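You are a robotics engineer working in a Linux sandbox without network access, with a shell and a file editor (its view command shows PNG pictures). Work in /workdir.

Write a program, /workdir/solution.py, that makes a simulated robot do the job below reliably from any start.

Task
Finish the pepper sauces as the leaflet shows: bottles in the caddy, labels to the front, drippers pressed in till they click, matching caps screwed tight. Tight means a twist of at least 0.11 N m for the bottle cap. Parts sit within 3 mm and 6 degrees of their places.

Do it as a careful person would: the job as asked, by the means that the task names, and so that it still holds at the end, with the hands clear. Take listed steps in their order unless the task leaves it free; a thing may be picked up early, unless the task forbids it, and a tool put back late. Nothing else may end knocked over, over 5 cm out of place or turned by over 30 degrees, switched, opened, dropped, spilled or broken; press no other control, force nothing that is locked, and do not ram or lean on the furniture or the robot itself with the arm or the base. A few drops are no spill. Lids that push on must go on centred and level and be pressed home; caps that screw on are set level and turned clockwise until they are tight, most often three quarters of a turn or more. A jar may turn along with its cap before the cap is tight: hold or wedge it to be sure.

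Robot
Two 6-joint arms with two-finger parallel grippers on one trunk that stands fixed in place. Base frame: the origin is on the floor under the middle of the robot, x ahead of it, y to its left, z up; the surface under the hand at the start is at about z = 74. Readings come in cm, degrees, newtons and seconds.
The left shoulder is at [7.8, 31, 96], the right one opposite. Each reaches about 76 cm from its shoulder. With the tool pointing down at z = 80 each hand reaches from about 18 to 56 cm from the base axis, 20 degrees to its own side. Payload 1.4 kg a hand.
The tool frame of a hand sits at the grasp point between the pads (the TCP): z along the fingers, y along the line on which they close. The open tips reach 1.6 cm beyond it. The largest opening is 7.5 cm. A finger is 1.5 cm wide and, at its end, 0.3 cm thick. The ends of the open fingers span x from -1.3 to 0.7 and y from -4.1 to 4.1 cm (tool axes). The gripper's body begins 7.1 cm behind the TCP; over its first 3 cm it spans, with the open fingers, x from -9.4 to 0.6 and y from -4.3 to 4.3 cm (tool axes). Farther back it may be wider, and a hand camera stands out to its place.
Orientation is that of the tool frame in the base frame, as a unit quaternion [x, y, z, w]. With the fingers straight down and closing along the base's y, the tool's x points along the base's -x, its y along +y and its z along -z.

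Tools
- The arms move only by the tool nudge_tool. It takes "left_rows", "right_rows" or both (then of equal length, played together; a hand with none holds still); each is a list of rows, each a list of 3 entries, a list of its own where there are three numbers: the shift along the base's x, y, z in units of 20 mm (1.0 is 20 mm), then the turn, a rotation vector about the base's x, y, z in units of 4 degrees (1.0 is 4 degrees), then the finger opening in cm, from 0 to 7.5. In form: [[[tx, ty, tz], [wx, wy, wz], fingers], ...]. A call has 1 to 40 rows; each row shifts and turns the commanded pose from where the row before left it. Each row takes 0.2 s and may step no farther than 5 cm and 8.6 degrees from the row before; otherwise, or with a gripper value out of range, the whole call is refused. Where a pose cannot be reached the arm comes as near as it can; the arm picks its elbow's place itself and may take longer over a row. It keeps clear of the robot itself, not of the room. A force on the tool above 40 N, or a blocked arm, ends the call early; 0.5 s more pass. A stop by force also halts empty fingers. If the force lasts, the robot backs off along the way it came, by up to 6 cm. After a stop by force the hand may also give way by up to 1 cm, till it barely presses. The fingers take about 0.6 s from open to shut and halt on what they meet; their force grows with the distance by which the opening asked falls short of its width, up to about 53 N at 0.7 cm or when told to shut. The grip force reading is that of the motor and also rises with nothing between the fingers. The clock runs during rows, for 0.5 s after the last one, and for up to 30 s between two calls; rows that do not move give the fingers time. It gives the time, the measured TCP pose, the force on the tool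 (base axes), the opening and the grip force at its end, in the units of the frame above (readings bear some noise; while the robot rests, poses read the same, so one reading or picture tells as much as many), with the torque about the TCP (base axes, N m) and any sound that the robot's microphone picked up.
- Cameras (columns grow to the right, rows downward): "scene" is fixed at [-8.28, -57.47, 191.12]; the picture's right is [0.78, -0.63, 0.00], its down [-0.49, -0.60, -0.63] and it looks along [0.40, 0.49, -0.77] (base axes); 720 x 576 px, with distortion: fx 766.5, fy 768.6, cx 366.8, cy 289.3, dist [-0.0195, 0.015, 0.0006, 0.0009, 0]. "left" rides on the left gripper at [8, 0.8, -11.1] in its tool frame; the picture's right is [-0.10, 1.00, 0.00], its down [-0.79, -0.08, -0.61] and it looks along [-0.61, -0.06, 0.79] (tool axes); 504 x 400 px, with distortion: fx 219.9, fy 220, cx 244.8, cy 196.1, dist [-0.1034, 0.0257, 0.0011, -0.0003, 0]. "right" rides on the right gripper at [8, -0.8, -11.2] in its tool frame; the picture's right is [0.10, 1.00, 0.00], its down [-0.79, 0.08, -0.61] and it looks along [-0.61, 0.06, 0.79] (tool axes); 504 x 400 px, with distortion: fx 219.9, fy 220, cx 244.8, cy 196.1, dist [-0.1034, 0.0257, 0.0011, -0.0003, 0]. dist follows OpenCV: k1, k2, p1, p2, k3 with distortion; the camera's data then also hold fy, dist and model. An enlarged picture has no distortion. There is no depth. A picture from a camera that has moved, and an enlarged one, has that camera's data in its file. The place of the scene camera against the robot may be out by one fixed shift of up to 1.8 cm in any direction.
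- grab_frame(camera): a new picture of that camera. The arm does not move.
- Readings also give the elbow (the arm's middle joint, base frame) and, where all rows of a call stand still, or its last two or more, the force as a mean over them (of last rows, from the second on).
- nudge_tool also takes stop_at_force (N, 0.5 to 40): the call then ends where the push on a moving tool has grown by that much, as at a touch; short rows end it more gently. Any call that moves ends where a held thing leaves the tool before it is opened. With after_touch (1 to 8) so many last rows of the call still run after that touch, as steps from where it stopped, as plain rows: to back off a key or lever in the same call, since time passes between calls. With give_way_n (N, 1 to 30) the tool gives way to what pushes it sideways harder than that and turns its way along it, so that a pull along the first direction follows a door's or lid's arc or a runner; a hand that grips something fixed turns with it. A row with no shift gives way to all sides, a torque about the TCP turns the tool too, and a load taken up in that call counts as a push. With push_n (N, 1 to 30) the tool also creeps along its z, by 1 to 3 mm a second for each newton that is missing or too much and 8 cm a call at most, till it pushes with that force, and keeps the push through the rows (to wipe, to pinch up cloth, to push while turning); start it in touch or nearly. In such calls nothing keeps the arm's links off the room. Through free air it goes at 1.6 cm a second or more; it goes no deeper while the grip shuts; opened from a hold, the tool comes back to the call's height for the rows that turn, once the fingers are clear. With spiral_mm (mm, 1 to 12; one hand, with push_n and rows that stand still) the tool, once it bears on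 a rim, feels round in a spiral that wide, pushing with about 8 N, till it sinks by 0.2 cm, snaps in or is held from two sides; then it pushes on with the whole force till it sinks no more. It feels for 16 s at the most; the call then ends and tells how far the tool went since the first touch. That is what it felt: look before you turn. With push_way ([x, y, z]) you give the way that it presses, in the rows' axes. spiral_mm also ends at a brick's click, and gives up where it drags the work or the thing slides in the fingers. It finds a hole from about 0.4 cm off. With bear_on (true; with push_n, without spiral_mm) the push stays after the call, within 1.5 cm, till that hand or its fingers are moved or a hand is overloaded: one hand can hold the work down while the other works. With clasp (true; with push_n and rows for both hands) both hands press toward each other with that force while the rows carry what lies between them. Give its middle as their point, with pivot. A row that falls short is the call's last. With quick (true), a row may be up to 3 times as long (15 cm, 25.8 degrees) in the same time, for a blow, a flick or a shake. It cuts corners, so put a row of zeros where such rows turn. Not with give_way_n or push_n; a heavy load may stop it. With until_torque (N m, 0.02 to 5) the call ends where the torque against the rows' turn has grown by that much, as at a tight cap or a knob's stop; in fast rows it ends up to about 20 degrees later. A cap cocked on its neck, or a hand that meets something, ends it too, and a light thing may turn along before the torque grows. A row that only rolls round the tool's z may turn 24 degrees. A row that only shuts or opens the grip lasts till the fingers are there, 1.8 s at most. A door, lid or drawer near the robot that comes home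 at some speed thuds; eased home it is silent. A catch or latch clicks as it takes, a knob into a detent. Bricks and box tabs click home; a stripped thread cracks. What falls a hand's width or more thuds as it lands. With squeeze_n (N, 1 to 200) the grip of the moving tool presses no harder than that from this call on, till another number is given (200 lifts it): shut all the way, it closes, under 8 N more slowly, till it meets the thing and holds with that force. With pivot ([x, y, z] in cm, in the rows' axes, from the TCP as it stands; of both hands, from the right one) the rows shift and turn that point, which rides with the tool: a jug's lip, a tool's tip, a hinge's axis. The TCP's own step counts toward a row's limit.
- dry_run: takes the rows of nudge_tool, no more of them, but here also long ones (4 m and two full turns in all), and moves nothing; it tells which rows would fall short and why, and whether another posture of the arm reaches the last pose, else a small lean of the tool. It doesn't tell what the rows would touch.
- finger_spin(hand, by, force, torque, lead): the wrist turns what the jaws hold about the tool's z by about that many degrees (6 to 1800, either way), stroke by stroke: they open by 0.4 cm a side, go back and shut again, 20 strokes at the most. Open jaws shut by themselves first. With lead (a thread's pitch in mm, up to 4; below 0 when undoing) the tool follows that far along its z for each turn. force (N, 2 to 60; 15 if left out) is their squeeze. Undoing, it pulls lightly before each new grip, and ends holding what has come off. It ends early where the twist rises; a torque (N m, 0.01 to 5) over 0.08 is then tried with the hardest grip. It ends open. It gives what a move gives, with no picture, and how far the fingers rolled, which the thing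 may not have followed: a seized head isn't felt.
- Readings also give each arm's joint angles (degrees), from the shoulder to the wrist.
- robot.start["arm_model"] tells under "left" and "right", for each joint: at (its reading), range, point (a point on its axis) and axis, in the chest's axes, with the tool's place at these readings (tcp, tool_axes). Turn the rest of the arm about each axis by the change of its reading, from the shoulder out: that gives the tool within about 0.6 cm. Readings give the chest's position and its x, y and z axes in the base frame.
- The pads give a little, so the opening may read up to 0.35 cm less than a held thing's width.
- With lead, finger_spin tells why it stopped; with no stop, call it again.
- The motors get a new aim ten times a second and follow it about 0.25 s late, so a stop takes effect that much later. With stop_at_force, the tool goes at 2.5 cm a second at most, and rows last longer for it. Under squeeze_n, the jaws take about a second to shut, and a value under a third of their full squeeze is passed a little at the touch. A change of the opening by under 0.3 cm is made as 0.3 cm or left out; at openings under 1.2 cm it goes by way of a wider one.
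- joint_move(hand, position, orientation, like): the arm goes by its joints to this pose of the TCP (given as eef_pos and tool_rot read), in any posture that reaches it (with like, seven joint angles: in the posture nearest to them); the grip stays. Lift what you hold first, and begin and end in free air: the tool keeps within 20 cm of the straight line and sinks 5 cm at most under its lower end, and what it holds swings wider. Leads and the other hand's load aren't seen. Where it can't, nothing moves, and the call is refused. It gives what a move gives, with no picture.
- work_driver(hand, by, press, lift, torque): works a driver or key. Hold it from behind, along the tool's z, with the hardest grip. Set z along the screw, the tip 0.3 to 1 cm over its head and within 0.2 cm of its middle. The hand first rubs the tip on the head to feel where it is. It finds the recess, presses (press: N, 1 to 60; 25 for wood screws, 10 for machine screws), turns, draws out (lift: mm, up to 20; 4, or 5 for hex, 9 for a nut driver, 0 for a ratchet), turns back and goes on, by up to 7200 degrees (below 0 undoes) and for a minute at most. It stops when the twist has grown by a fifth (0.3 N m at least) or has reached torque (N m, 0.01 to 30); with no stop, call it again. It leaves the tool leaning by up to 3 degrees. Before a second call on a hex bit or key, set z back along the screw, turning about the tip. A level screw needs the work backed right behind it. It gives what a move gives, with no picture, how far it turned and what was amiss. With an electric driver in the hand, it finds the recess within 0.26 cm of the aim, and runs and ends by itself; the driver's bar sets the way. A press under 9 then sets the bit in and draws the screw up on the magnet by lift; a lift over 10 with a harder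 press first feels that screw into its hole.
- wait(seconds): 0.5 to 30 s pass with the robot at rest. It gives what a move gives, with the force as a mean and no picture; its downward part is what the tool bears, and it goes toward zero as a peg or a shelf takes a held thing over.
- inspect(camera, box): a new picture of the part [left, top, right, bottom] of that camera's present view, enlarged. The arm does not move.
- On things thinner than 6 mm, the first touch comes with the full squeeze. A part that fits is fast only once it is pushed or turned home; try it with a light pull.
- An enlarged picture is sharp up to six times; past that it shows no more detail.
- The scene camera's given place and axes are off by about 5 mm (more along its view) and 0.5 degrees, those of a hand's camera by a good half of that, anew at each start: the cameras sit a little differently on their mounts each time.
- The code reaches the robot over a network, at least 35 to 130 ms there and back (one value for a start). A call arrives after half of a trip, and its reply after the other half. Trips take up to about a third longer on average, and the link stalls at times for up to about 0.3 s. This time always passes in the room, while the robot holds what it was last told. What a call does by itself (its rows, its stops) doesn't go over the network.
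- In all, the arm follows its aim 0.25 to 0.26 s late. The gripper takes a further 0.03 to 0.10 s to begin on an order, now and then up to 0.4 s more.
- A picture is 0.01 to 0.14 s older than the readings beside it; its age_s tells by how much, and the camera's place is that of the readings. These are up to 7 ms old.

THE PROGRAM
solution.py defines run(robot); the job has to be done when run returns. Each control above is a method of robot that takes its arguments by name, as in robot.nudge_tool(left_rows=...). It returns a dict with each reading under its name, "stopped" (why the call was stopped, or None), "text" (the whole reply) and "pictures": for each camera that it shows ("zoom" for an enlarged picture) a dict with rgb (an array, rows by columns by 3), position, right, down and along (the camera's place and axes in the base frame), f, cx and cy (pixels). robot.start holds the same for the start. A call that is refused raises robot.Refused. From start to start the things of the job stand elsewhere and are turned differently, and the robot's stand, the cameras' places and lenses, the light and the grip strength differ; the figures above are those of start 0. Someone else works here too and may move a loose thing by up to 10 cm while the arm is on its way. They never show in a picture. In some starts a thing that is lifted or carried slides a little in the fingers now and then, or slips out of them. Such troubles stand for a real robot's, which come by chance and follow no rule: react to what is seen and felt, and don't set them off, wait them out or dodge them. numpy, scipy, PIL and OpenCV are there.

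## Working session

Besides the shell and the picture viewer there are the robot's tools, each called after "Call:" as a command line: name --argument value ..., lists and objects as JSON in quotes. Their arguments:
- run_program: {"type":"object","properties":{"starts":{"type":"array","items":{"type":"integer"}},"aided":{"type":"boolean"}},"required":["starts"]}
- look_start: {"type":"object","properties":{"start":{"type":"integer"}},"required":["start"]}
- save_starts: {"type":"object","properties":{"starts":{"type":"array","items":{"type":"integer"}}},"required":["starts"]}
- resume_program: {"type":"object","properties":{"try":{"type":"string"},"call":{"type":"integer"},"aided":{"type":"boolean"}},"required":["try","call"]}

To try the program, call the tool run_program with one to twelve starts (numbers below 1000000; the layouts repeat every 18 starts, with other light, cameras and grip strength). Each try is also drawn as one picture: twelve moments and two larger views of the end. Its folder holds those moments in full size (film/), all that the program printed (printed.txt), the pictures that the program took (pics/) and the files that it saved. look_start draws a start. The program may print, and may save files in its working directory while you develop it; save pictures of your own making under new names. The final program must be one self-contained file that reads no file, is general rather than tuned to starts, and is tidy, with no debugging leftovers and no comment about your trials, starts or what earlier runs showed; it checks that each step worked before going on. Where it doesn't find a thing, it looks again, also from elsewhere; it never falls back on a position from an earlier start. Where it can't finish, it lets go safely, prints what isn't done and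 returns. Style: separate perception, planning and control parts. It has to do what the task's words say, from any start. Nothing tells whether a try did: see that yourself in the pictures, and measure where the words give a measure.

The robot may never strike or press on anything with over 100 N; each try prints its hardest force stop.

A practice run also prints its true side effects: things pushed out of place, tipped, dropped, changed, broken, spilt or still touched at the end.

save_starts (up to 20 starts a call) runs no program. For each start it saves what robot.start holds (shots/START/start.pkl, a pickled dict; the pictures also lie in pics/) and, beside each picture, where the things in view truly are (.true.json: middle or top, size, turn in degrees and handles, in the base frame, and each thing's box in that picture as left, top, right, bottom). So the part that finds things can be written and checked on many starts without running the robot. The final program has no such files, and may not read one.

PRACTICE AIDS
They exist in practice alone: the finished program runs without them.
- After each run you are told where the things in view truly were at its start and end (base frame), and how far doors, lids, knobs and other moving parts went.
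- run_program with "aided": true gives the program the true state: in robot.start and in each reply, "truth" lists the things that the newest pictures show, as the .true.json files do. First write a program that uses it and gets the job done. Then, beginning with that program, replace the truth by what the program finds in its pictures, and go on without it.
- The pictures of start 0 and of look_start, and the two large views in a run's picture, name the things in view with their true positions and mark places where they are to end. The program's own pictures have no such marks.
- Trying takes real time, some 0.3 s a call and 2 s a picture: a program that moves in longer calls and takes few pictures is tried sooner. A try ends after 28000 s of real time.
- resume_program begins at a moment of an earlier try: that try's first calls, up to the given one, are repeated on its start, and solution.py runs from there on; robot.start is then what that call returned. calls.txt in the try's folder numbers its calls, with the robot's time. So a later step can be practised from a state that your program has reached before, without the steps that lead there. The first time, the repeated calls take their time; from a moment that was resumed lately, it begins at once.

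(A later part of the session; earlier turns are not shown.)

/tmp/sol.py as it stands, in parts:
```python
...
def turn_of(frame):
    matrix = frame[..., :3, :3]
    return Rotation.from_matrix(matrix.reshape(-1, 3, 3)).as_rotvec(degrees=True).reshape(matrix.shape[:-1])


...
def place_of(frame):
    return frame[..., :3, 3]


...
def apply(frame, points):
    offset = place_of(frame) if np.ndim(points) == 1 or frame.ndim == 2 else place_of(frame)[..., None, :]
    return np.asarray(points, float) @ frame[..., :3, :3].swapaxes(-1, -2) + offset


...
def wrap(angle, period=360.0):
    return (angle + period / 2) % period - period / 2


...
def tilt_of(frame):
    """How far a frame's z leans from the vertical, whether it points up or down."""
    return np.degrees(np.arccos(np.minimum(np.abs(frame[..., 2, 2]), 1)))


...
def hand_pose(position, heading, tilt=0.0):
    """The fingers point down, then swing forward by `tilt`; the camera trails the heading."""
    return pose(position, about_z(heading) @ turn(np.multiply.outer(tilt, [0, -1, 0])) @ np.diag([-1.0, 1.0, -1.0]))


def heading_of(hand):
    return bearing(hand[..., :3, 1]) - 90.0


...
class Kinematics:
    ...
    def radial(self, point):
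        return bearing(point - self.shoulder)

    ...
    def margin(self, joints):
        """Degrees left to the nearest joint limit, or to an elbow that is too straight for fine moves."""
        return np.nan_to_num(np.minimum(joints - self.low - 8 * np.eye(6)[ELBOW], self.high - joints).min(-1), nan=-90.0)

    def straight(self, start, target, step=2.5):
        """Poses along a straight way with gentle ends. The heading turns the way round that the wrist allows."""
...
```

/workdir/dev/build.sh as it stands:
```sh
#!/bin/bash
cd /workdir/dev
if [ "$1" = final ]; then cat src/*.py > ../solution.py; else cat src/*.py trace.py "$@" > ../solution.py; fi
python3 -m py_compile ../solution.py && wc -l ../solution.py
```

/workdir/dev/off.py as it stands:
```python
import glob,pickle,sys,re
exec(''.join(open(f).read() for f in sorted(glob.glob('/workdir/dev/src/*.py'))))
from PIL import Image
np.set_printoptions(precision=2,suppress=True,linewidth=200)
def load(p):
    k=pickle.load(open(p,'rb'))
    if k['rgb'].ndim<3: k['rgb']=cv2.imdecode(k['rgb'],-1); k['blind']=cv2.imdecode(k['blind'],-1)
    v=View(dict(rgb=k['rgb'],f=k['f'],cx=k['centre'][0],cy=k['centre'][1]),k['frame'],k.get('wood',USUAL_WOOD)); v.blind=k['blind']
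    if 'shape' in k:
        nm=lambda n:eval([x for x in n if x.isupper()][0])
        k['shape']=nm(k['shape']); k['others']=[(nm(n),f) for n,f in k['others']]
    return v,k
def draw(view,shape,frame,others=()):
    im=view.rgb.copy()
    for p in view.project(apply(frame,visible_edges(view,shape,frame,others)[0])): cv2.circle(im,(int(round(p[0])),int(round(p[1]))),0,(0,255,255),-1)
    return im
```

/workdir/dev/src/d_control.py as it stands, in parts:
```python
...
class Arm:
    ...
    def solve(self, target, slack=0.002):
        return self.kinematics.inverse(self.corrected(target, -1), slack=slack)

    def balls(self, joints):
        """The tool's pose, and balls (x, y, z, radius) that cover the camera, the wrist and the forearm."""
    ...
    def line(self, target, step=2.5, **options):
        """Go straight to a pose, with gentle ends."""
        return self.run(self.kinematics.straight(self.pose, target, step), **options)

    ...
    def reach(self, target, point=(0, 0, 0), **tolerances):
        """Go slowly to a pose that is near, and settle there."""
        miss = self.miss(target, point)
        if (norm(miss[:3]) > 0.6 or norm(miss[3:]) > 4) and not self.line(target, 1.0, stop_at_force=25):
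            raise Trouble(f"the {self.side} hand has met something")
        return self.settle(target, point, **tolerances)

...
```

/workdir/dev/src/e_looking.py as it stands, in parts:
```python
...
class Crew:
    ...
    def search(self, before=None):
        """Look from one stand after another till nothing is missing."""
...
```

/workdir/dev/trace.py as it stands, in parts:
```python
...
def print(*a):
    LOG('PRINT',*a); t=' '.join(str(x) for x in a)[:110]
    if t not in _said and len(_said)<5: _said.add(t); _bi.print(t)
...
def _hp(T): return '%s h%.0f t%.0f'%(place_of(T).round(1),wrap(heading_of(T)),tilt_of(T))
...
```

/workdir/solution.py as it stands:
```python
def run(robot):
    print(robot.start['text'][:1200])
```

```bash
cd /workdir/dev; cat wood2.py; echo ------; cat plan.py; echo -----; cat pl.sh; echo ----; cat exp_inj2.py; echo; cat lg.sh; ls ../runs | tail -20; ls ../shots | wc -l
```

```text
exec(open('/workdir/dev/off.py').read())
import json,os
def pic(p):
    d=json.load(open(p)); d['rgb']=np.array(Image.open(p[:-4]+'png').convert('RGB')); return d
def est(v,sat=250):
    P=grid(range(25,60),range(-40,40),[TABLE]); t,seen=v.lookup(v.tint,P); rgb=v.lookup(v.rgb,P)[0]
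    ok=seen&(np.abs(t[:,0])<0.15)&(np.abs(t[:,1]-0.03)<0.16)&(t[:,2]>-0.8)
    s=(rgb[ok].max(1)>=sat).mean() if ok.any() else 0
    ok&=rgb.max(1)<sat
    return (np.median(t[ok],0) if ok.sum()>40 else np.full(3,np.nan)),s
for d in sorted(glob.glob('../runs/037*')+glob.glob('../runs/04[01]*')):
    js=sorted(glob.glob(d+'/pics/*zoom.json'))[:70]; out=''
    for s in('left','right'):
        P=pic(d+'/pics/000_%s.json'%s); v=View(P,camera_pose(P)); w0=wood_colour(v)-USUAL_WOOD; w1,sat=est(v)
        f=P['f']; E=[]
        for p in js:
            j=json.load(open(p))
            if j['f']<600 and (j['position'][1]>5 if s=='left' else j['position'][1]<-12):
                Q=pic(p); E.append(est(View(Q,camera_pose(Q)))[0])
                if len(E)>5: break
        E=np.array(E).reshape(-1,3); m=np.nanmedian(E,0)
        out+=' | %s %s sat %.2f d_unsat %s d_later %s'%(s[0],w0,sat,(w1-w0)[:2],m-w0)
    print(os.path.basename(d)[-3:],re.sub(r'\s+',' ',out).replace('0.','.'),flush=True)
------
# offline: run the job's logic with a perfect arm and perfect perception
import sys,time,os
exec(open('/workdir/dev/off.py').read())
LAY=pickle.load(open('/workdir/dev/lay.pkl','rb'))
EDGE=pickle.load(open('/workdir/dev/edge.pkl','rb'))
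LAY[11].append(dict(name='bottle cap',centre=[45,-32,75.7],yaw=0))
class Ref(Exception): pass
class Rob:
    Refused=Ref
    def __init__(s,n): s.start=pickle.load(open('/workdir/shots/%d/start.pkl'%n,'rb'))
def setj(a,j): a.joints=np.array(j); a.read=a.kinematics.forward(a.joints)[0]
def follow(a,path,free=True,**o):
    setj(a,path[-1]); N['moves']+=1; N['rows']+=len(path); return True
def jog(a,step,free=True,**o): setj(a,a.joints+step); return True
def sweep(a,tools,idle=None,limit=np.inf):
    a.run(tools); tight=False
    if idle is not None: N['turn']+=4*len(tools); tight=N['turn']>720
    if tight: N['turn']=0
    return [len(tools)-1],[0.3*tight]
def grip(a,opening,squeeze=None):
    a.opening=a.width=float(opening)
    if opening==0: a.width=N['want']
    return a.width
Arm.follow,Arm.jog,Arm.sweep,Arm.grip=follow,jog,sweep,grip
def press(a,p): a.snapped=True; return True
def sink(a,d,p):
    for _ in range(4): setj(a,a.joints+a.dip(d/4,p))
Arm.press,Arm.sink=press,sink; Arm.push=lambda a,T:a.run(T)
class V: eye=np.zeros(3)
Arm.relax=lambda a:None; Arm.view=lambda a,*x:V; Arm.calibrate=lambda a:True
def measure(c,arm,thing,*a,**k):
    if thing.shape is BOTTLE and thing is N.get('fallen'): thing.faces[0]=1
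    for r in c.scene.things:
        if r.seated and r.base is thing: r.local=r.seat
    return True
Crew.measure=measure; Crew.close_up=lambda *a,**k:True
def wrapf(cls,name,pre=None,post=None):
    f=getattr(cls,name)
    def g(s,*a,**k):
        if pre: pre(s,*a,**k)
        r=f(s,*a,**k)
        if post: post(s,r,*a,**k)
        return r
    setattr(cls,name,g)
def pre_app(s,arm,thing,grip,grasp):
    N['want']=grip.width; T=thing.pose@grasp
    if thing.shape.lean: N['log'].append('[L%d]'%thing.shape.lean)
    N['log'].append('%s%s t%.0f w%.0f r%.0f'%(arm.side[0].upper(),''.join(w[0] for w in thing.name.split()),tilt_of(T),arm.kinematics.twist(T),arm.kinematics.distance(place_of(T))) if thing.shape is not DRIPPER else arm.side[0].upper()+'d t%.0f'%tilt_of(T))
wrapf(Job,'approach',pre_app)
def pre_down(s,*a):
    N['log'].append('DOWN')
    if N['log'].count('DOWN')>12: raise RuntimeError('loop')
wrapf(Job,'put_down',pre_down)
wrapf(Planner,'stopover',None,lambda s,r,*a:(r[0].lean or r[2]) and N['log'].append('L%d-%.0f'%(r[0].lean,r[2])))
if os.environ.get('V'):
    wrapf(Planner,'stopover',None,lambda s,r,arm,h=None,seat=None:_p('stop',arm.side,arm.load.name,'L%d'%r[0].lean,place_of(r[1]),yaw_of(r[1]),r[2]))
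    wrapf(Planner,'grasp',None,lambda s,r,t,h,seat,*a:_p('grasp',t.name,place_of(t.pose),r and (r[0],r[1].side,tilt_of(t.pose@r[2])),[s.onward_cost(a,t,h,seat).ravel()[:8] for a in s.arms]))
    wrapf(Planner,'seating',None,lambda s,r,a,h,seat,p:_p('seating',a.side,r is not None,p,'at',place_of(h.pose)))
wrapf(Job,'slide',None,lambda s,r,T:N['log'].append('SLIDE>%.0f,%.0f,%.0f s%.1f'%(*place_of(T)[:2],yaw_of(T),s.planner.strain(T)) if r else '-'))
def post_st(s,r,cap): N['want']=2.9; N['log'].append(r and '%s%.0ft%d'%(r[0].side[0],r[2][0]-r[2][-1],r[1]) or 'NOSTROKE')
wrapf(Planner,'stroke',None,post_st)
wrapf(Planner,'way_back',None,lambda s,r,A,T,tol,ig:tol==0.45 or N['log'].append(r and 'PUSH%s%d>%.2f'%(r[0].side[0],len(r[3]),misfit(s.scene.caddy.pose@r[3][-1],T)) or 'NOPUSH'))
def survey(c):
    sc=c.scene; L=N['lay']; g=lambda n:[t for t in L if n in t['name']]
    P=lambda t:upright(t['centre'],t['yaw'])
    sc.caddy.put(P(g('caddy')[0])); sc.caddy.faces[0]=1
    for col,t in zip(COLOURS,g('sauce bottle')): sc.bottles[col].put(P(t)); sc.bottles[col].faces[0]=1
    for col,t in zip(COLOURS,g('cap')): sc.caps[col].put(P(t))
    d=[t for t in L if t['name']=='dripper']; sc.rest.put(upright(np.mean([t['centre'] for t in d],0),d[0]['yaw']))
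    c.space.taken=np.zeros((0,3))
    N['log'].append('s%.1f'%c.planner.strain(sc.caddy.pose)); sc.near_edge=min(min(apply(t.pose,t.shape.foot)[:,0].min() for t in sc.loose())-1,EDGE[n%18]+3)
    c.space.taken=c.space.occupied(); c.space.fence()
    if os.environ.get('F'):
        r=np.random.default_rng(n); lies=[l for k in LIES for l in LIES[k][1:]]; lie=lies[int(os.environ['F']) if os.environ['F']!='r' else r.integers(len(lies))]
        th=[t for t in sc.things if t.shape is lie.kind][r.integers(3)]; th.forget(); th.shape=lie
        for _ in range(500):
            T=lie.resting([r.uniform(sc.near_edge+5,c.space.taken[:,0].max()-2),r.uniform(-25,25)],r.uniform(0,360))
            if sc.gap(lie,T[None])[0]>3: break
        th.put(T); N['log'].append('FALLEN %s L%d %.0f,%.0f y%.0f'%(th.name,lie.lean,*place_of(T)[:2],yaw_of(T))); N['fallen']=th
    for a in c.arms: c.travel(a,a.parking)
Crew.survey=survey
def lay(n):
    import copy
    L=copy.deepcopy(LAY[n%18])
    if n>=18:
        r=np.random.default_rng(n); b=[t for t in L if 'sauce bottle' in t['name']]
        cs=[t['centre'] for t in b]
        for t,k in zip(b,r.permutation(3)): t['yaw']=r.uniform(-180,180); t['centre']=cs[k]
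    return L
for n in map(int,sys.argv[1:]):
    N=dict(moves=0,rows=0,turn=0,log=[],lay=lay(n)); t0=time.time(); msgs=[]
    _p=print; print=lambda *a:msgs.append(str(a[-1]))
    try: und=Job(Rob(n%18)).do()
    except Exception as e: und=[1]; msgs.append(repr(e))
    print=_p
    print(n,'OK' if not und else 'FAIL %d'%len(und),'%.0fs'%(time.time()-t0),'|'.join(k if c==1 else '%s*%d'%(k,c) for k,c in((k,len(list(g))) for k,g in itertools.groupby(N['log']))),sorted(set(msgs)),flush=True)
-----
#!/bin/bash
cd /workdir/dev; A=("$@"); H=$(( (${#A[@]}+1)/2 ))
(OMP_NUM_THREADS=1 python3 plan.py ${A[@]:0:$H} > /tmp/p0.txt 2>&1 & OMP_NUM_THREADS=1 python3 plan.py ${A[@]:$H} > /tmp/p1.txt 2>&1; wait); cat /tmp/p0.txt /tmp/p1.txt
----

# ---- experiment: let one small part fall while it is carried, force a rescue, stop when it is seated ----
_INJ={}
_tr0=Crew.travel
def _travel(self,arm,target):
    if 'kind' not in _INJ:
        r=np.random.default_rng(int(abs(self.arms[0].robot.start['left_eef_pos'][0])*100)+int(abs(self.arms[0].robot.start['right_eef_pos'][1])*1e4))
        _INJ.update(kind=[DRIPPER,DRIPPER,CAP][r.integers(3)],rows=int(r.integers(4,10)),force=r.random()<0.6)
    th=arm.load
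    if th is not None and th.shape is _INJ['kind'] and not _INJ.get('done'):
        _INJ['done']=True; _INJ['th']=th; path=self.space.way(arm,target)
        if path is not None:
            arm.follow(path[:min(_INJ['rows'],len(path)-3)])
            print('INJECT',th.name,'at',place_of(th.pose).round(0),_INJ['force']); arm.grip(min(arm.width+1.5,7)); arm.grip(0)
            raise Trouble('left the tool')
    return _tr0(self,arm,target)
Crew.travel=_travel
_g0=Planner.grasp
def _grasp(self,thing,*a):
    import sys
    if thing.shape.lean and _INJ.get('force') and sys._getframe(1).f_code.co_name=='fetch': _INJ['force']=False; return None
    return _g0(self,thing,*a)
Planner.grasp=_grasp
class _End(Exception): pass
_cs0=Job.check_seated
def _cs(self,thing,arm):
    _cs0(self,thing,arm)
    if thing is _INJ.get('th'): raise _End
Job.check_seated=_cs
_run1=run
def run(robot):
    try: _run1(robot)
    except _End: _bi.print('RECOVERED')

#!/bin/bash
# key lines of a run's log
grep -v " examine \| close \|read_faces\| travel \|^\[[0-9]* [0-9]*s\] visit\| roll \| lower \|calibrate.*False" $1/log.txt | cut -c1-${2:-170}
040_start150
040_start151
040_start152
040_start153
040_start154
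040_start155
041_start156
041_start157
041_start158
041_start159
041_start160
041_start161
041_start162
041_start163
041_start164
041_start166
041_start167
041_start168
042_start163
043_start159
18
```

```bash
cd /workdir/dev; cp -r src src_old13; cat > exp_gap.py <<'EOF'

# ---- experiment: how near does the robot let one arm come to the other? (dry runs only) ----
def run(robot):
    import pickle
    job=Job(robot); rng=np.random.default_rng(1); out=[]
    def go(arm,T): arm.line(T); arm.reach(T,across=0.3)
    for a in job.arms: go(a,a.parking)
    for park in ((27,30,102,0,6),(24,33,106,10,10)):
        for arm in job.arms:
            other=job.arms[arm is job.arms[0]]
            go(arm,arm.parking); go(other,hand_pose([park[0],park[1]*other.outward,park[2]],park[3]*other.outward,park[4]))
            _bi.print('parked',other.side,_hp(other.pose),other.joints.round(0),other.kinematics.margin(other.joints))
            n=0
            while n<130:
                p=np.array([rng.uniform(22,50),-arm.outward*rng.uniform(-5,28),rng.uniform(76,100)])
                T=hand_pose(p,arm.kinematics.radial(p)+rng.uniform(-100,100),rng.uniform(0,45))
                j=arm.solve(T)
                if arm.kinematics.margin(j)<5: continue
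                b=arm.balls(j)[1]; t=other.balls(other.joints)[1]
                gap=(norm(b[:,None,:3]-t[:,:3],axis=-1)-b[:,None,3]-t[:,3]).min()
                if not 0<gap<14: continue
                P=np.array([arm.pose,*arm.kinematics.straight(arm.pose,T,8.0)])
                if len(P)>40 or np.isnan(arm.solve(P)).any(): continue
                rows=[[(place_of(b_-a_)/2).tolist(),(turn_of(b_@inv(a_))/4).tolist(),7.5] for a_,b_ in zip(P,P[1:])]
                try: text=robot.dry_run(**{arm.side+'_rows':rows})['text']
                except robot.Refused as e: text='REFUSED %s'%e
                out.append(dict(side=arm.side,park=park,T=T,j=j,oj=other.joints,gap=gap,text=text,P=P)); n+=1
            o=[d for d in out if d['side']==arm.side and d['park']==park]
            bad=[d['gap'] for d in o if 'other arm' in d['text']]; good=[d['gap'] for d in o if 'other arm' not in d['text']]
            _bi.print(arm.side,park,'bad',len(bad),np.sort(bad)[-5:],'good',len(good),np.sort(good)[:5])
    pickle.dump(out,open('gap.pkl','wb'))
    _bi.print([d['text'][:300] for d in out if 'other arm' in d['text']][:1],out[0]['text'][:200])
EOF
./build.sh exp_gap.py; (timeout 500 python3 wood2.py > /tmp/wood2.txt 2>&1 &)
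```

```text
2463 ../solution.py
```

Call:
run_program --starts '[0]' --aided true

```text
start 0: the program ran to its end; ended at 60 s after 533 calls; force stops 0; side effects: none; picture: runs/044_start0/film.png
truly, at the start (base frame, cm): sauce caddy middle [53.3, 5.8, 76.0], turned -143.0 degrees; pepper sauce bottle middle [61.3, 22.7, 79.9], turned -89.0 degrees; pepper sauce bottle middle [56.2, 29.8, 79.9], turned -5.0 degrees; pepper sauce bottle middle [38.8, 23.2, 79.9], turned 38.0 degrees; dripper middle [43.1, -17.9, 76.0], turned -104.0 degrees; bottle cap middle [51.5, -32.0, 75.7], turned -103.0 degrees; dripper middle [41.9, -22.8, 76.0], turned -104.0 degrees; bottle cap middle [54.6, -17.1, 75.7], turned -71.0 degrees; dripper middle [40.6, -27.6, 76.0], turned -104.0 degrees; bottle cap middle [66.3, -12.5, 75.7], turned -101.0 degrees; dripper rest middle [41.9, -22.8, 74.8], turned -104.0 degrees; measuring cup middle [40.0, -56.0, 93.6], turned -90.0 degrees; rice jar middle [51.5, -58.0, 99.2], turned -80.0 degrees; lid middle [51.5, -58.0, 107.7], turned -80.0 degrees
truly, at the end (base frame, cm): sauce caddy middle [53.3, 5.8, 76.0], turned -143.0 degrees; pepper sauce bottle middle [61.3, 22.7, 79.9], turned -89.0 degrees; pepper sauce bottle middle [56.2, 29.8, 79.9], turned -5.0 degrees; pepper sauce bottle middle [38.8, 23.2, 79.9], turned 38.0 degrees; dripper middle [43.1, -17.9, 76.0], turned -104.0 degrees; bottle cap middle [51.5, -32.0, 75.7], turned -103.0 degrees; dripper middle [41.9, -22.8, 76.0], turned -104.0 degrees; bottle cap middle [54.6, -17.1, 75.7], turned -71.0 degrees; dripper middle [40.6, -27.6, 76.0], turned -104.0 degrees; bottle cap middle [66.3, -12.5, 75.7], turned -101.0 degrees;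 measuring cup middle [40.0, -56.0, 93.6], turned -90.0 degrees; dripper rest middle [41.9, -22.8, 74.8], turned -104.0 degrees; rice jar middle [51.5, -58.0, 99.2], turned -80.0 degrees; lid middle [51.5, -58.0, 107.7], turned -80.0 degrees
parked right [ 27. -30. 102.] h-0 t6 [ -0.  -9. 103.  80.  90.   0.] 8.272396252917403
left (27, 30, 102, 0, 6) bad 7 [2.91 4.1  4.59 5.68 6.59] good 123 [1.28 1.31 1.56 2.19 2.94]
parked left [ 27.1  30.  102.2] h0 t7 [  0.  -9. 103.  80.  90.   0.] 8.18484945710702
right (27, 30, 102, 0, 6) bad 12 [4.76 4.88 5.   7.18 7.63] good 118 [0.05 2.65 2.67 3.   3.39]
parked right [ 23.9 -32.9 106. ] h-10 t10 [ -9. -16.  99.  87.  90.   1.] 0.7428719775060841
left (24, 33, 106, 10, 10) bad 4 [3.74 4.01 5.64 6.59] good 126 [1.93 2.95 3.22 4.57 4.72]
parked left [ 23.9  33.  106.1] h10 t11 [-10. -16.  99.  87.  90.   1.] 1.0292946980147804
right (24, 33, 106, 10, 10) bad 7 [3.37 3.53 5.25 6.18 6.68] good 123 [1.86 3.54 3.96 4.26 4.54]
['left hand would fall short: row 12 (row 12: the arm would meet the other arm; short by 3.1 cm and 3.0 degrees; no clear posture reaches the last pose from here; it does with the tool turned by [-7.0, 9.0, -9.0] degrees about the base axes)'] every row is in reach
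```

```bash
cd /workdir/dev; cat /tmp/wood2.txt; cat > /tmp/gap.py <<'EOF'
exec(open('/workdir/dev/off.py').read())
out=pickle.load(open('/workdir/runs/044_start0/gap.pkl','rb'))
class Rob:
    Refused=Exception; start=pickle.load(open('/workdir/shots/0/start.pkl','rb'))
job=Job(Rob()); A={a.side:a for a in job.arms}
for d in sorted(out,key=lambda d:d['gap']):
    arm=A[d['side']]; other=job.arms[arm is job.arms[0]]
    b=arm.balls(arm.solve(d['P']))[1]; t=other.balls(d['oj'])[1]
    G=norm(b[:,:,None,:3]-t[:,:3],axis=-1)-b[:,:,None,3]-t[:,3]
    bad='other arm' in d['text']; d['g']=G.min(); d['bad']=bad; d['pair']=np.unravel_index(G.argmin(),G.shape)
    if bad: print(d['side'][0],d['park'][0],'%.1f %.1f'%(d['gap'],G.min()),[int(x) for x in d['pair']],len(d['P']),d['text'][28:42],re.findall('short by [^;]*',d['text'])[:1],place_of(d['T']).round(0),'h%.0f t%.0f'%(wrap(heading_of(d['T'])),tilt_of(d['T'])))
g=np.array([d['g'] for d in out]); bad=np.array([d['bad'] for d in out])
for lo in range(-2,12): s=(g>=lo)&(g<lo+1); print(lo,s.sum(),bad[s].sum())
EOF
python3 /tmp/gap.py
```

```text
132  | l [ .01 -.01 -.05] sat .00 d_unsat [ . -.] d_later [-. -.01 -.08] | r [-.02 -.03 . ] sat .00 d_unsat [ . -.] d_later [ . .01 -.15]
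133  | l [. .1 .1] sat .14 d_unsat [.01 . ] d_later [ .02 -. -.1 ] | r [.04 .09 .03] sat .04 d_unsat [-. -.] d_later [ .01 .01 -.07]
134  | l [-.01 -.05 .03] sat .00 d_unsat [-. -.] d_later [ .01 .02 -.24] | r [-.02 -.01 .01] sat .00 d_unsat [-. -.] d_later [ . .01 -.17]
135  | l [-.02 -.01 .25] sat .37 d_unsat [.01 .01] d_later [ .03 .02 -.15] | r [-.01 . .16] sat .20 d_unsat [.01 .01] d_later [ .02 .01 -.12]
136  | l [-.01 -. .05] sat .00 d_unsat [-. .] d_later [-. -.01 -.07] | r [ . . -.13] sat .00 d_unsat [-. -.] d_later [-.01 -.03 .04]
137  | l [-.07 -.06 .04] sat .00 d_unsat [-. -.] d_later [ .01 .02 -.15] | r [-.05 -.04 -.02] sat .00 d_unsat [-. -.] d_later [ .01 .01 -.27]
138  | l [-.04 -.04 -. ] sat .00 d_unsat [-. -.] d_later [ .01 .02 -.18] | r [-.04 -.01 -.09] sat .00 d_unsat [-. -.] d_later [ . .01 -.2 ]
139  | l [-. .01 -.07] sat .00 d_unsat [-. -.] d_later [-.01 -.01 -.02] | r [ .02 .02 -.09] sat .00 d_unsat [-. -.] d_later [-.02 -.01 -.16]
140  | l [ .03 .07 -.08] sat .00 d_unsat [-. -.] d_later [-. . .02] | r [-.01 .03 .06] sat .00 d_unsat [-. -.01] d_later [ . -.01 -.07]
141  | l [ . .02 -.05] sat .00 d_unsat [ . -.] d_later [-. -. -.02] | r [ .03 .03 -.06] sat .00 d_unsat [-. -.] d_later [ .01 .01 -.09]
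142  | l [. .06 .01] sat .00 d_unsat [-. -.] d_later [-. -.01 -.18] | r [-.02 . -.05] sat .00 d_unsat [-. -.] d_later [-. -.02 -.04]
143  | l [-.05 -.07 . ] sat .00 d_unsat [-. -.] d_later [ .01 .01 -.14] | r [-.03 -.03 -.1 ] sat .00 d_unsat [-. -.] d_later [ .01 .02 -.1 ]
144  | l [-.02 -.04 -.06] sat .00 d_unsat [-. -.] d_later [ .01 .02 -.15] | r [-.01 -.03 .07] sat .00 d_unsat [-. -.] d_later [-. -.01 -.18]
145  | l [. .02 .03] sat .00 d_unsat [ . -.] d_later [ .02 .03 -.31] | r [ .06 .08 -.1 ] sat .00 d_unsat [-. -.] d_later [ .01 .01 -.22]
146  | l [-.01 .01 .02] sat .00 d_unsat [-. -.] d_later [-. -.01 -.12] | r [-.01 .02 -.11] sat .00 d_unsat [-. -.] d_later [ .01 .01 -.13]
147  | l [-.01 -.02 .22] sat .36 d_unsat [.01 .01] d_later [ . -. -.08] | r [ .01 -. -.13] sat .00 d_unsat [-. -.] d_later [-.01 -.01 -. ]
148  | l [-.04 -.06 -.01] sat .00 d_unsat [ . -.] d_later [-. -.01 -.08] | r [ .09 .02 -.1 ] sat .00 d_unsat [-. -.] d_later [ . . -.17]
149  | l [ . -.03 .03] sat .00 d_unsat [ . -.] d_later [ .02 .02 -.24] | r [-.04 -.04 .14] sat .01 d_unsat [-. -.] d_later [ .02 .02 -.37]
150  | l [-.01 .06 -.02] sat .00 d_unsat [. .] d_later [-. -.01 -.12] | r [ .04 .04 -.05] sat .00 d_unsat [. .] d_later [-. -.01 -.02]
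151  | l [-.01 -.01 .25] sat .57 d_unsat [.02 .01] d_later [ .03 .02 -.25] | r [.03 .02 .03] sat .00 d_unsat [-. -.] d_later [-. -.01 -.01]
152  | l [-.02 -.05 .24] sat .11 d_unsat [.01 . ] d_later [ .05 .04 -.24] | r [-.01 .02 .12] sat .00 d_unsat [ . -.] d_later [ .01 -. -.03]
153  | l [ .01 .05 -.02] sat .00 d_unsat [-. -.] d_later [ .01 .02 -.24] | r [ .03 .08 -.11] sat .00 d_unsat [-. -.] d_later [ .01 .02 -.23]
154  | l [-.05 -.08 .22] sat .12 d_unsat [ . -.] d_later [ .01 .01 -.07] | r [-.01 -.02 .06] sat .02 d_unsat [. .] d_later [-.01 -.02 .08]
155  | l [-.06 -.04 .04] sat .00 d_unsat [-. -.] d_later [ .01 .01 -.16] | r [-.01 . -. ] sat .00 d_unsat [-. -.] d_later [ .01 . -.2 ]
156  | l [-.05 -.04 .14] sat .01 d_unsat [-. -.] d_later [-. -.01 -.13] | r [-.04 .01 .27] sat .58 d_unsat [.03 .01] d_later [ .03 .01 -.13]
157  | l [ .01 -.01 -.03] sat .00 d_unsat [-. -.] d_later [-.01 -.02 -. ] | r [-.01 -.04 .04] sat .00 d_unsat [-. -.] d_later [-.01 -.01 -.01]
158  | l [-.01 -.01 .2 ] sat .27 d_unsat [.02 . ] d_later [ .02 . -.08] | r [.02 .02 . ] sat .00 d_unsat [ . -.] d_later [-.01 -.02 .01]
159  | l [-.04 -.04 -.03] sat .00 d_unsat [. .] d_later [ . -. -.08] | r [ .01 -.01 -.07] sat .00 d_unsat [. .] d_later [ .01 . -.1 ]
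160  | l [-.03 .06 .26] sat .69 d_unsat [.1 .01] d_later [ .08 -.01 -.15] | r [-.01 .03 .03] sat .00 d_unsat [-. -.] d_later [ .01 . -.03]
161  | l [-.01 .05 .12] sat .07 d_unsat [. .] d_later [ .01 -.01 -.11] | r [-.01 .06 .08] sat .00 d_unsat [-. -.] d_later [ .01 . -.14]
162  | l [.02 .03 .06] sat .00 d_unsat [. .] d_later [ .02 .02 -.15] | r [.01 .04 .08] sat .00 d_unsat [-. -.] d_later [-. -.02 -.09]
163  | l [-.02 -.04 .18] sat .01 d_unsat [ . -.] d_later [ .04 .04 -.11] | r [-.02 -.01 .24] sat .36 d_unsat [.02 . ] d_later [ .03 .02 -.21]
164  | l [-.01 .06 .2 ] sat .38 d_unsat [.01 .01] d_later [ . -.01 -.16] | r [. .07 .06] sat .00 d_unsat [-. -.] d_later [ .01 .01 -.21]
166  | l [-.02 -.06 .04] sat .00 d_unsat [. .] d_later [ . -.01 -.06] | r [-.05 -.07 -.02] sat .00 d_unsat [-. -.] d_later [-. -.01 -.01]
167  | l [.04 .03 .07] sat .04 d_unsat [ . -.] d_later [ .02 .02 -.29] | r [ .06 .05 -.02] sat .00 d_unsat [-. -.] d_later [ .01 .02 -.17]
168  | l [.02 .03 .1 ] sat .12 d_unsat [. .] d_later [ . -.01 -.05] | r [ .04 .05 -.09] sat .00 d_unsat [. .] d_later [ . . -.02]
r 27 0.5 0.5 [10, 3, 2] 11  row 9, 10 (ro ['short by 2.5 cm and 2.0 degrees'] [33. 22. 90.] h23 t41
l 27 1.5 1.5 [9, 3, 2] 10 row 8, 9 (row  ['short by 0.7 cm and 0.0 degrees'] [ 29. -18.  90.] h-2 t31
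l 27 2.6 2.6 [17, 3, 2] 18 row 14, 15, 16 ['short by 0.8 cm and 1.0 degrees'] [ 25. -27.  86.] h-77 t35
l 27 2.9 2.9 [11, 3, 2] 12 row 10, 11 (ro ['short by 2.0 cm and 2.0 degrees'] [ 36. -24.  86.] h-35 t43
r 24 3.1 3.1 [18, 3, 2] 19  row 17, 18 (r ['short by 2.0 cm and 3.0 degrees'] [23. 25. 91.] h84 t29
r 24 3.2 3.2 [22, 3, 2] 23  row 22 (row 2 ['short by 0.6 cm and 1.0 degrees'] [23. 23. 94.] h105 t33
r 27 3.2 3.2 [9, 3, 2] 10  row 9 (row 9: ['short by 1.9 cm and 1.0 degrees'] [33. 15. 90.] h-2 t37
r 27 3.2 3.2 [9, 3, 2] 10  row 9 (row 9: ['short by 1.3 cm and 0.0 degrees'] [28. 15. 90.] h-6 t21
r 24 3.4 3.4 [10, 3, 2] 11  row 9, 10 (ro ['short by 0.4 cm and 0.0 degrees'] [28. 25. 92.] h36 t39
r 24 3.5 3.5 [14, 3, 2] 15  row 14 (row 1 ['short by 0.3 cm and 0.0 degrees'] [26. 24. 94.] h63 t36
l 24 3.7 3.7 [15, 3, 2] 16 row 14, 15 (ro ['short by 1.0 cm and 1.0 degrees'] [ 23. -26.  91.] h-66 t33
r 27 3.9 3.9 [21, 3, 2] 22  row 21 (row 2 ['short by 0.6 cm and 1.0 degrees'] [27. 22. 89.] h96 t39
l 24 4.0 4.0 [15, 3, 2] 16 row 15 (row 15 ['short by 0.4 cm and 1.0 degrees'] [ 23. -24.  93.] h-65 t34
r 27 4.1 4.1 [9, 3, 2] 10  row 9 (row 9: ['short by 1.2 cm and 1.0 degrees'] [28. 16. 91.] h-4 t36
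l 27 4.1 4.1 [9, 3, 2] 10 row 9 (row 9:  ['short by 2.1 cm and 1.0 degrees'] [ 36. -16.  87.] h5 t36
r 27 4.4 4.4 [9, 3, 2] 10  row 9 (row 9: ['short by 0.7 cm and 1.0 degrees'] [24. 15. 88.] h40 t17
l 27 4.6 4.6 [12, 3, 2] 13 row 12 (row 12 ['short by 0.8 cm and 1.0 degrees'] [ 31. -22.  88.] h-46 t43
r 27 4.7 4.7 [19, 3, 2] 20  row 18, 19 (r ['short by 1.5 cm and 3.0 degrees'] [31. 21. 84.] h89 t22
r 27 4.8 4.8 [9, 3, 2] 10  row 9 (row 9: ['short by 1.3 cm and 0.0 degrees'] [23. 16. 87.] h16 t17
r 27 4.9 4.9 [12, 3, 2] 13  row 12 (row 1 ['short by 0.3 cm and 0.0 degrees'] [30. 14. 87.] h55 t11
r 27 5.0 5.0 [9, 8, 2] 10  row 9 (row 9: ['short by 3.5 cm and 1.0 degrees'] [23. 18. 85.] h-16 t14
r 24 5.3 5.3 [11, 3, 2] 12  row 11 (row 1 ['short by 3.4 cm and 3.0 degrees'] [24. 26. 87.] h47 t32
l 24 5.6 5.6 [10, 3, 2] 11 row 10 (row 10 ['short by 0.8 cm and 1.0 degrees'] [ 24. -21.  89.] h-28 t26
l 27 5.7 5.7 [11, 3, 2] 12 row 10, 11 (ro ['short by 3.1 cm and 2.0 degrees'] [ 31. -24.  82.] h-29 t38
r 24 6.2 6.2 [10, 3, 2] 11  row 10 (row 1 ['short by 0.4 cm and 0.0 degrees'] [25. 23. 88.] h43 t32
l 24 6.6 6.6 [18, 3, 2] 19 row 18 (row 18 ['short by 2.0 cm and 3.0 degrees'] [ 24. -26.  86.] h-86 t32
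l 27 6.6 6.6 [12, 3, 2] 13 row 12 (row 12 ['short by 3.1 cm and 3.0 degrees'] [ 32. -24.  81.] h-52 t35
r 24 6.7 6.7 [10, 3, 2] 11  row 10 (row 1 ['short by 1.2 cm and 1.0 degrees'] [27. 24. 87.] h33 t35
r 27 7.2 7.2 [10, 3, 2] 11  row 10 (row 1 ['short by 1.5 cm and 1.0 degrees'] [25. 19. 82.] h21 t24
r 27 7.6 7.6 [10, 3, 2] 11  row 10 (row 1 ['short by 2.0 cm and 2.0 degrees'] [26. 22. 81.] h38 t29
-2 0 0
-1 0 0
0 2 1
1 6 1
2 8 2
3 16 8
4 19 9
5 21 3
6 27 4
7 39 2
8 48 0
9 45 0
10 55 0
11 70 0
```

```bash
cd /workdir/dev; cat > /tmp/gap2.py <<'EOF'
exec(open('/workdir/dev/off.py').read())
out=pickle.load(open('/workdir/runs/044_start0/gap.pkl','rb'))
class Rob:
    Refused=Exception; start=pickle.load(open('/workdir/shots/0/start.pkl','rb'))
job=Job(Rob()); A={a.side:a for a in job.arms}
bad=np.array(['other arm' in d['text'] for d in out])
B=[A[d['side']].balls(d['j'])[1] for d in out]
O=[job.arms[d['side']=='left'].balls(d['oj']) for d in out]
for extra in ([[0,0,-1,4.5]],[[0,-3,0,2],[0,3,0,2],[-3,0,-6,5]],[[0,-4,1,1],[0,4,1,1]],[[0,0,0,5]]):
    g=[]
    for b,(T,t) in zip(B,O):
        e=np.array(extra,float); t=np.vstack([t,np.c_[apply(T,e[:,:3]),e[:,3]]])
        g.append((norm(b[:,None,:3]-t[:,:3],axis=-1)-b[:,None,3]-t[:,3]).min())
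    g=np.array(g); print(extra,'bad max',np.sort(g[bad])[-4:],'good below',(g[~bad]<g[bad].max()).sum())
    print('   ',[(lo,int(((g>=lo)&(g<lo+1)).sum()),int(bad[(g>=lo)&(g<lo+1)].sum())) for lo in range(-6,7)])
EOF
python3 /tmp/gap2.py
```

```text
[[0, 0, -1, 4.5]] bad max [2.74 2.75 2.78 2.8 ] good below 39
    [(-6, 0, 0), (-5, 0, 0), (-4, 2, 2), (-3, 2, 1), (-2, 2, 2), (-1, 10, 9), (0, 9, 5), (1, 19, 3), (2, 34, 8), (3, 23, 0), (4, 39, 0), (5, 42, 0), (6, 57, 0)]
[[0, -3, 0, 2], [0, 3, 0, 2], [-3, 0, -6, 5]] bad max [1.91 1.93 1.95 2.19] good below 32
    [(-6, 0, 0), (-5, 0, 0), (-4, 1, 1), (-3, 3, 3), (-2, 6, 6), (-1, 7, 4), (0, 15, 7), (1, 27, 8), (2, 22, 1), (3, 35, 0), (4, 37, 0), (5, 53, 0), (6, 56, 0)]
[[0, -4, 1, 1], [0, 4, 1, 1]] bad max [3.01 3.19 3.23 3.36] good below 56
    [(-6, 0, 0), (-5, 1, 1), (-4, 0, 0), (-3, 0, 0), (-2, 5, 5), (-1, 8, 5), (0, 13, 5), (1, 20, 5), (2, 27, 5), (3, 40, 4), (4, 36, 0), (5, 44, 0), (6, 64, 0)]
[[0, 0, 0, 5]] bad max [2.28 2.3  2.34 2.36] good below 41
    [(-6, 0, 0), (-5, 1, 1), (-4, 1, 1), (-3, 2, 1), (-2, 8, 7), (-1, 9, 6), (0, 13, 4), (1, 27, 4), (2, 30, 6), (3, 33, 0), (4, 38, 0), (5, 46, 0), (6, 60, 0)]
```

```bash
cd /workdir/dev; cat > /tmp/miss.py <<'EOF'
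import re,glob,numpy as np
M=[]
for f in glob.glob('/workdir/runs/0[34]*/log.txt'):
    for l in open(f):
        m=re.search(r' travel .* miss \[(.*)\]',l)
        if m: M.append((np.linalg.norm([float(x) for x in m.group(1).split()]),f.split('/')[3],l.strip()[:90]))
M.sort(); v=np.array([m[0] for m in M]); print(len(v),np.percentile(v,[50,90,99,99.7]))
for m in M[-22:]: print('%.1f'%m[0],m[1],m[2])
EOF
python3 /tmp/miss.py; cat off.py; grep -l "REST" ../runs/*/k*.pkl 2>/dev/null | head -50 | cut -d/ -f3 | uniq -c; grep -h "RECOVER" ../runs/041*/log.txt | grep -i "out of\|elsewhere" | cut -c1-230
```

```text
3495 [ 0.26134269  0.54658942  1.62258902 15.57694885]
5.0 040_start153 [865 2185]     travel r [ 51.2 -33.4  82.3] h0 t30 miss [ 3.49  3.55 -0.08]
7.7 041_start159 [208 571]     travel l [ 29.5 -14.   83.4] h-154 t0 miss [-1.13 -3.36 -6.87]
7.8 036_start4 [179 342]     travel l [24.7 24.5 88. ] h-17 t40 miss [ 0.72 -0.32 -7.81]
8.0 033_start123 [200 439]     travel l [ 29.5 -14.   83.4] h-154 t0 miss [ 1.35 -2.55 -7.44]
11.9 041_start164 [206 540]     travel l [ 35.3 -15.5  83.3] h44 t6 miss [  0.12  -1.69 -11.81]
12.2 033_start128 [202 415]     travel l [ 35.5 -15.5  83.3] h44 t6 miss [ -0.02  -1.96 -12.03]
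13.2 036_start13 [218 380]     travel l [25.4 15.2 88.5] h-72 t15 miss [ -1.62 -12.92   1.98]
13.2 036_start13 [220 381]     travel l [25.4 15.2 88.5] h-72 t15 miss [ -1.62 -12.92   1.98]
15.6 036_start13 [196 351]     travel l [ 27.  30. 102.] h0 t6 miss [-0.    1.92 15.45]
15.6 036_start13 [190 348]     travel l [ 27.  30. 102.] h0 t6 miss [-0.01  1.93 15.45]
15.6 036_start13 [202 356]     travel l [ 27.  30. 102.] h0 t6 miss [-0.    1.9  15.46]
15.6 036_start13 [199 353]     travel l [ 27.  30. 102.] h0 t6 miss [-0.    1.91 15.46]
15.6 036_start13 [205 359]     travel l [ 27.  30. 102.] h0 t6 miss [-0.    1.89 15.47]
15.6 036_start13 [231 393]     travel l [ 27.  30. 102.] h0 t6 miss [-0.05  1.92 15.47]
15.6 036_start13 [228 390]     travel l [ 27.  30. 102.] h0 t6 miss [-0.04  1.92 15.48]
15.6 036_start13 [214 375]     travel l [ 27.  30. 102.] h0 t6 miss [-0.    1.85 15.49]
15.6 036_start13 [211 370]     travel l [ 27.  30. 102.] h0 t6 miss [-0.    1.86 15.49]
15.6 036_start13 [208 364]     travel l [ 27.  30. 102.] h0 t6 miss [-0.    1.87 15.49]
15.6 036_start13 [225 387]     travel l [ 27.  30. 102.] h0 t6 miss [-0.03  1.95 15.49]
15.6 036_start13 [222 383]     travel l [ 27.  30. 102.] h0 t6 miss [-0.02  1.89 15.51]
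15.9 036_start13 [194 350]     travel l [ 30.  30. 102.] h0 t28 miss [ 3.    1.92 15.45]
21.1 036_start13 [192 349]     travel l [ 30.  14. 102.] h0 t18 miss [  3.   -14.08  15.45]
import glob,pickle,sys,re
exec(''.join(open(f).read() for f in sorted(glob.glob('/workdir/dev/src/*.py'))))
from PIL import Image
np.set_printoptions(precision=2,suppress=True,linewidth=200)
def load(p):
    k=pickle.load(open(p,'rb'))
    if k['rgb'].ndim<3: k['rgb']=cv2.imdecode(k['rgb'],-1); k['blind']=cv2.imdecode(k['blind'],-1)
    v=View(dict(rgb=k['rgb'],f=k['f'],cx=k['centre'][0],cy=k['centre'][1]),k['frame'],k.get('wood',USUAL_WOOD)); v.blind=k['blind']
    if 'shape' in k:
        nm=lambda n:eval([x for x in n if x.isupper()][0])
        k['shape']=nm(k['shape']); k['others']=[(nm(n),f) for n,f in k['others']]
    return v,k
def draw(view,shape,frame,others=()):
    im=view.rgb.copy()
    for p in view.project(apply(frame,visible_edges(view,shape,frame,others)[0])): cv2.circle(im,(int(round(p[0])),int(round(p[1]))),0,(0,255,255),-1)
    return im
      1 022_start26
     34 023_start16
     15 024_start16
[550 1470] RECOVER the dripper stands elsewhere than planned for ['attempt:2262', 'set_dripper:2162', 'fetch:1992', 'pick:1900', 'approach:1882']
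[185 521] RECOVER a pose is out of the left arm's reach ['attempt:2262', 'set_dripper:2162', 'fetch:1992', 'pick:1900', 'approach:1884', 'reach:1615', 'line:1565', 'run:1552']
[117 262] RECOVER a pose is out of the right arm's reach ['attempt:2262', 'set_bottle:2150', 'let_go:1921', 'withdraw:1929', 'line:1565', 'run:1552']
[210 549] RECOVER the dripper stands elsewhere than planned for ['attempt:2262', 'set_dripper:2162', 'fetch:1992', 'pick:1900', 'approach:1882']
[141 354] RECOVER the red bottle stands elsewhere than planned for ['attempt:2262', 'set_bottle:2144', 'fetch:1992', 'pick:1900', 'approach:1882']
[354 926] RECOVER a pose is out of the right arm's reach ['attempt:2262', 'set_dripper:2169', 'let_go:1921', 'withdraw:1929', 'line:1565', 'run:1552']
[364 976] RECOVER the dripper stands elsewhere than planned for ['attempt:2262', 'set_dripper:2162', 'fetch:1987', 'rescue:1957', 'approach:1882']
```

```bash
cd /workdir/runs; grep -n "^\[11[0-9] \|^\[12[0-5] " 041_start164/log.txt | cut -c1-210; echo; grep -n "^\[35[0-8] " 041_start168/log.txt | cut -c1-210; echo;  grep -n "^\[86[0-9] \|^\[85[5-9] " 040_start153/log.txt | cut -c1-210; grep "^86[3-5]" 040_start153/calls.txt | cut -c1-300
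```

```text
113:[111 246]     SINK red bottle want 1.74 got 1.70 calls 4 F [-0.6 -0.1 -0.7]
114:[113 250]   v41 close red bottle held True sh 0.92 n 123 moved [-0.05  0.21  0.01] turn [ 0.8  0.1 -0.2] tilt 1.9 local [3.34 0.03 5.84]
115:[114 253]   v42 examine r caddy r0.6 sc 1.00 sh 1.00 n 631 at [42.92 -0.09 74.02] moved [-0.06 -0.07 -0.  ] yaw 112.2 tilt 0.4 err [-1.4 -2.9  0.3 -0.5 -0.6  0.1]
116:[114 253]     read_faces [0. 6.]
117:[114 253]     ENTERED red bottle True [-0.1   0.1   1.99] tilt 1.9
118:[117 262]     grip (5.4,) -> 5.39 at [45.9 -7.5 81.7] h-69 t26
119:[117 262] PRINT Starting over: a pose is out of the right arm's reach
120:[117 262] RECOVER a pose is out of the right arm's reach ['attempt:2262', 'set_bottle:2150', 'let_go:1921', 'withdraw:1929', 'line:1565', 'run:1552']
121:[120 266] set_bottle red
122:[120 266] check_seated red bottle 
123:[120 266] visit red bottle
124:[121 271]     travel r [42.4 -9.  95.4] h30 t15 miss [ 0.08  0.2  -0.08]
125:[122 280]   v43 examine r caddy r3.0 sc 0.99 sh 0.90 n 559 at [43.26  0.21 73.71] moved [ 0.32  0.29 -0.3 ] yaw 112.2 tilt 0.1 err [-1.5 -2.9  0.3 -0.5 -0.5  0.1]
126:[122 280]     read_faces [0. 7.]
127:[123 283]   v44 close red bottle  True sh 0.90 n 171 moved [ 0.   -0.02 -0.25] turn [-0.4  0.3 -0.3] tilt 0.5 local [-7.52  0.01  0.75]
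128:[123 283] set_bottle yellow
129:[123 283] read_front yellow bottle
130:[123 283]     grasp 0.0 left [34.8 44.4 80.8] h7 t15
131:[123 283] pick left yellow bottle 
132:[124 286]     travel r [ 27. -30. 102.] h0 t6 miss [ 0.04 -0.02 -0.26]
133:[125 288]     travel l [32.5 44.2 89.5] h7 t15 miss [0.3  0.07 0.14]

425:[352 922]     reply  ['heard: snap'] force [-2.1 -2.6 15.6] width 1.82
426:[352 922]     PRESS True calls 5 F [-2.1 -2.6 15.6] moved [ 0.18 -0.12 -0.36 -0.62 -0.44 -0.08] t3
427:[354 926]     grip (3.6,) -> 3.62 at [35.6  4.  88.7] h-53 t2
428:[354 926] PRINT Starting over: a pose is out of the right arm's reach
429:[354 926] RECOVER a pose is out of the right arm's reach ['attempt:2262', 'set_dripper:2169', 'let_go:1921', 'withdraw:1929', 'line:1565', 'run:1552']
430:[357 930] set_dripper yellow
431:[357 930] check_seated dripper 
432:[357 930] visit dripper
433:[358 937]     travel r [ 30.4  -1.5 100.3] h49 t30 miss [ 0.2  -0.29  0.04]

637:[859 2172]     sweep 15 -1 7 4 8 7 12 17 19 23 miss [-0.06 -0.19 -0.43  0.14  0.65 -1.36] F [4.  4.2 5.6]
638:[861 2176]     grip (5.2,) -> 5.14 at [40.9  1.2 88.4] h55 t1
639:[863 2178]     tighten TURNED 720
640:[863 2178] check_seated green cap right
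641:[864 2178]   v285 close green bottle  True sh 0.45 n 55 moved [-0.35  0.71 -0.  ] turn [ 0.  -0.   0.3] tilt 0.1 local [8.28 0.13 1.  ]
642:[864 2178]   v286 close green cap  True sh 0.85 n 178 moved [0.87 0.19 0.62] turn [ 1.1 -0.1 -0.1] tilt 1.1 local [ 0.88 -0.08 11.17]
643:[864 2178] set_cap red
644:[864 2180]     grasp 3.5 right [ 54.7 -33.4  76.3] h0 t30
645:[864 2180] pick right red cap 
646:[865 2185]     travel r [ 51.2 -33.4  82.3] h0 t30 miss [ 3.49  3.55 -0.08]
647:[866 2185]   v287 examine r red cap r3.0 sc 1.00 sh 0.98 n 159 at [ 55.29 -34.42  73.95] moved [ 0.61 -0.99 -0.01] yaw 0.1 tilt 0.5 err [-1.8  4.6 -4.3  0.8 -1.1 -0.4]
863 1615.2 s nudge_tool
864 1615.3 s inspect
865 1624.7 s nudge_tool
```

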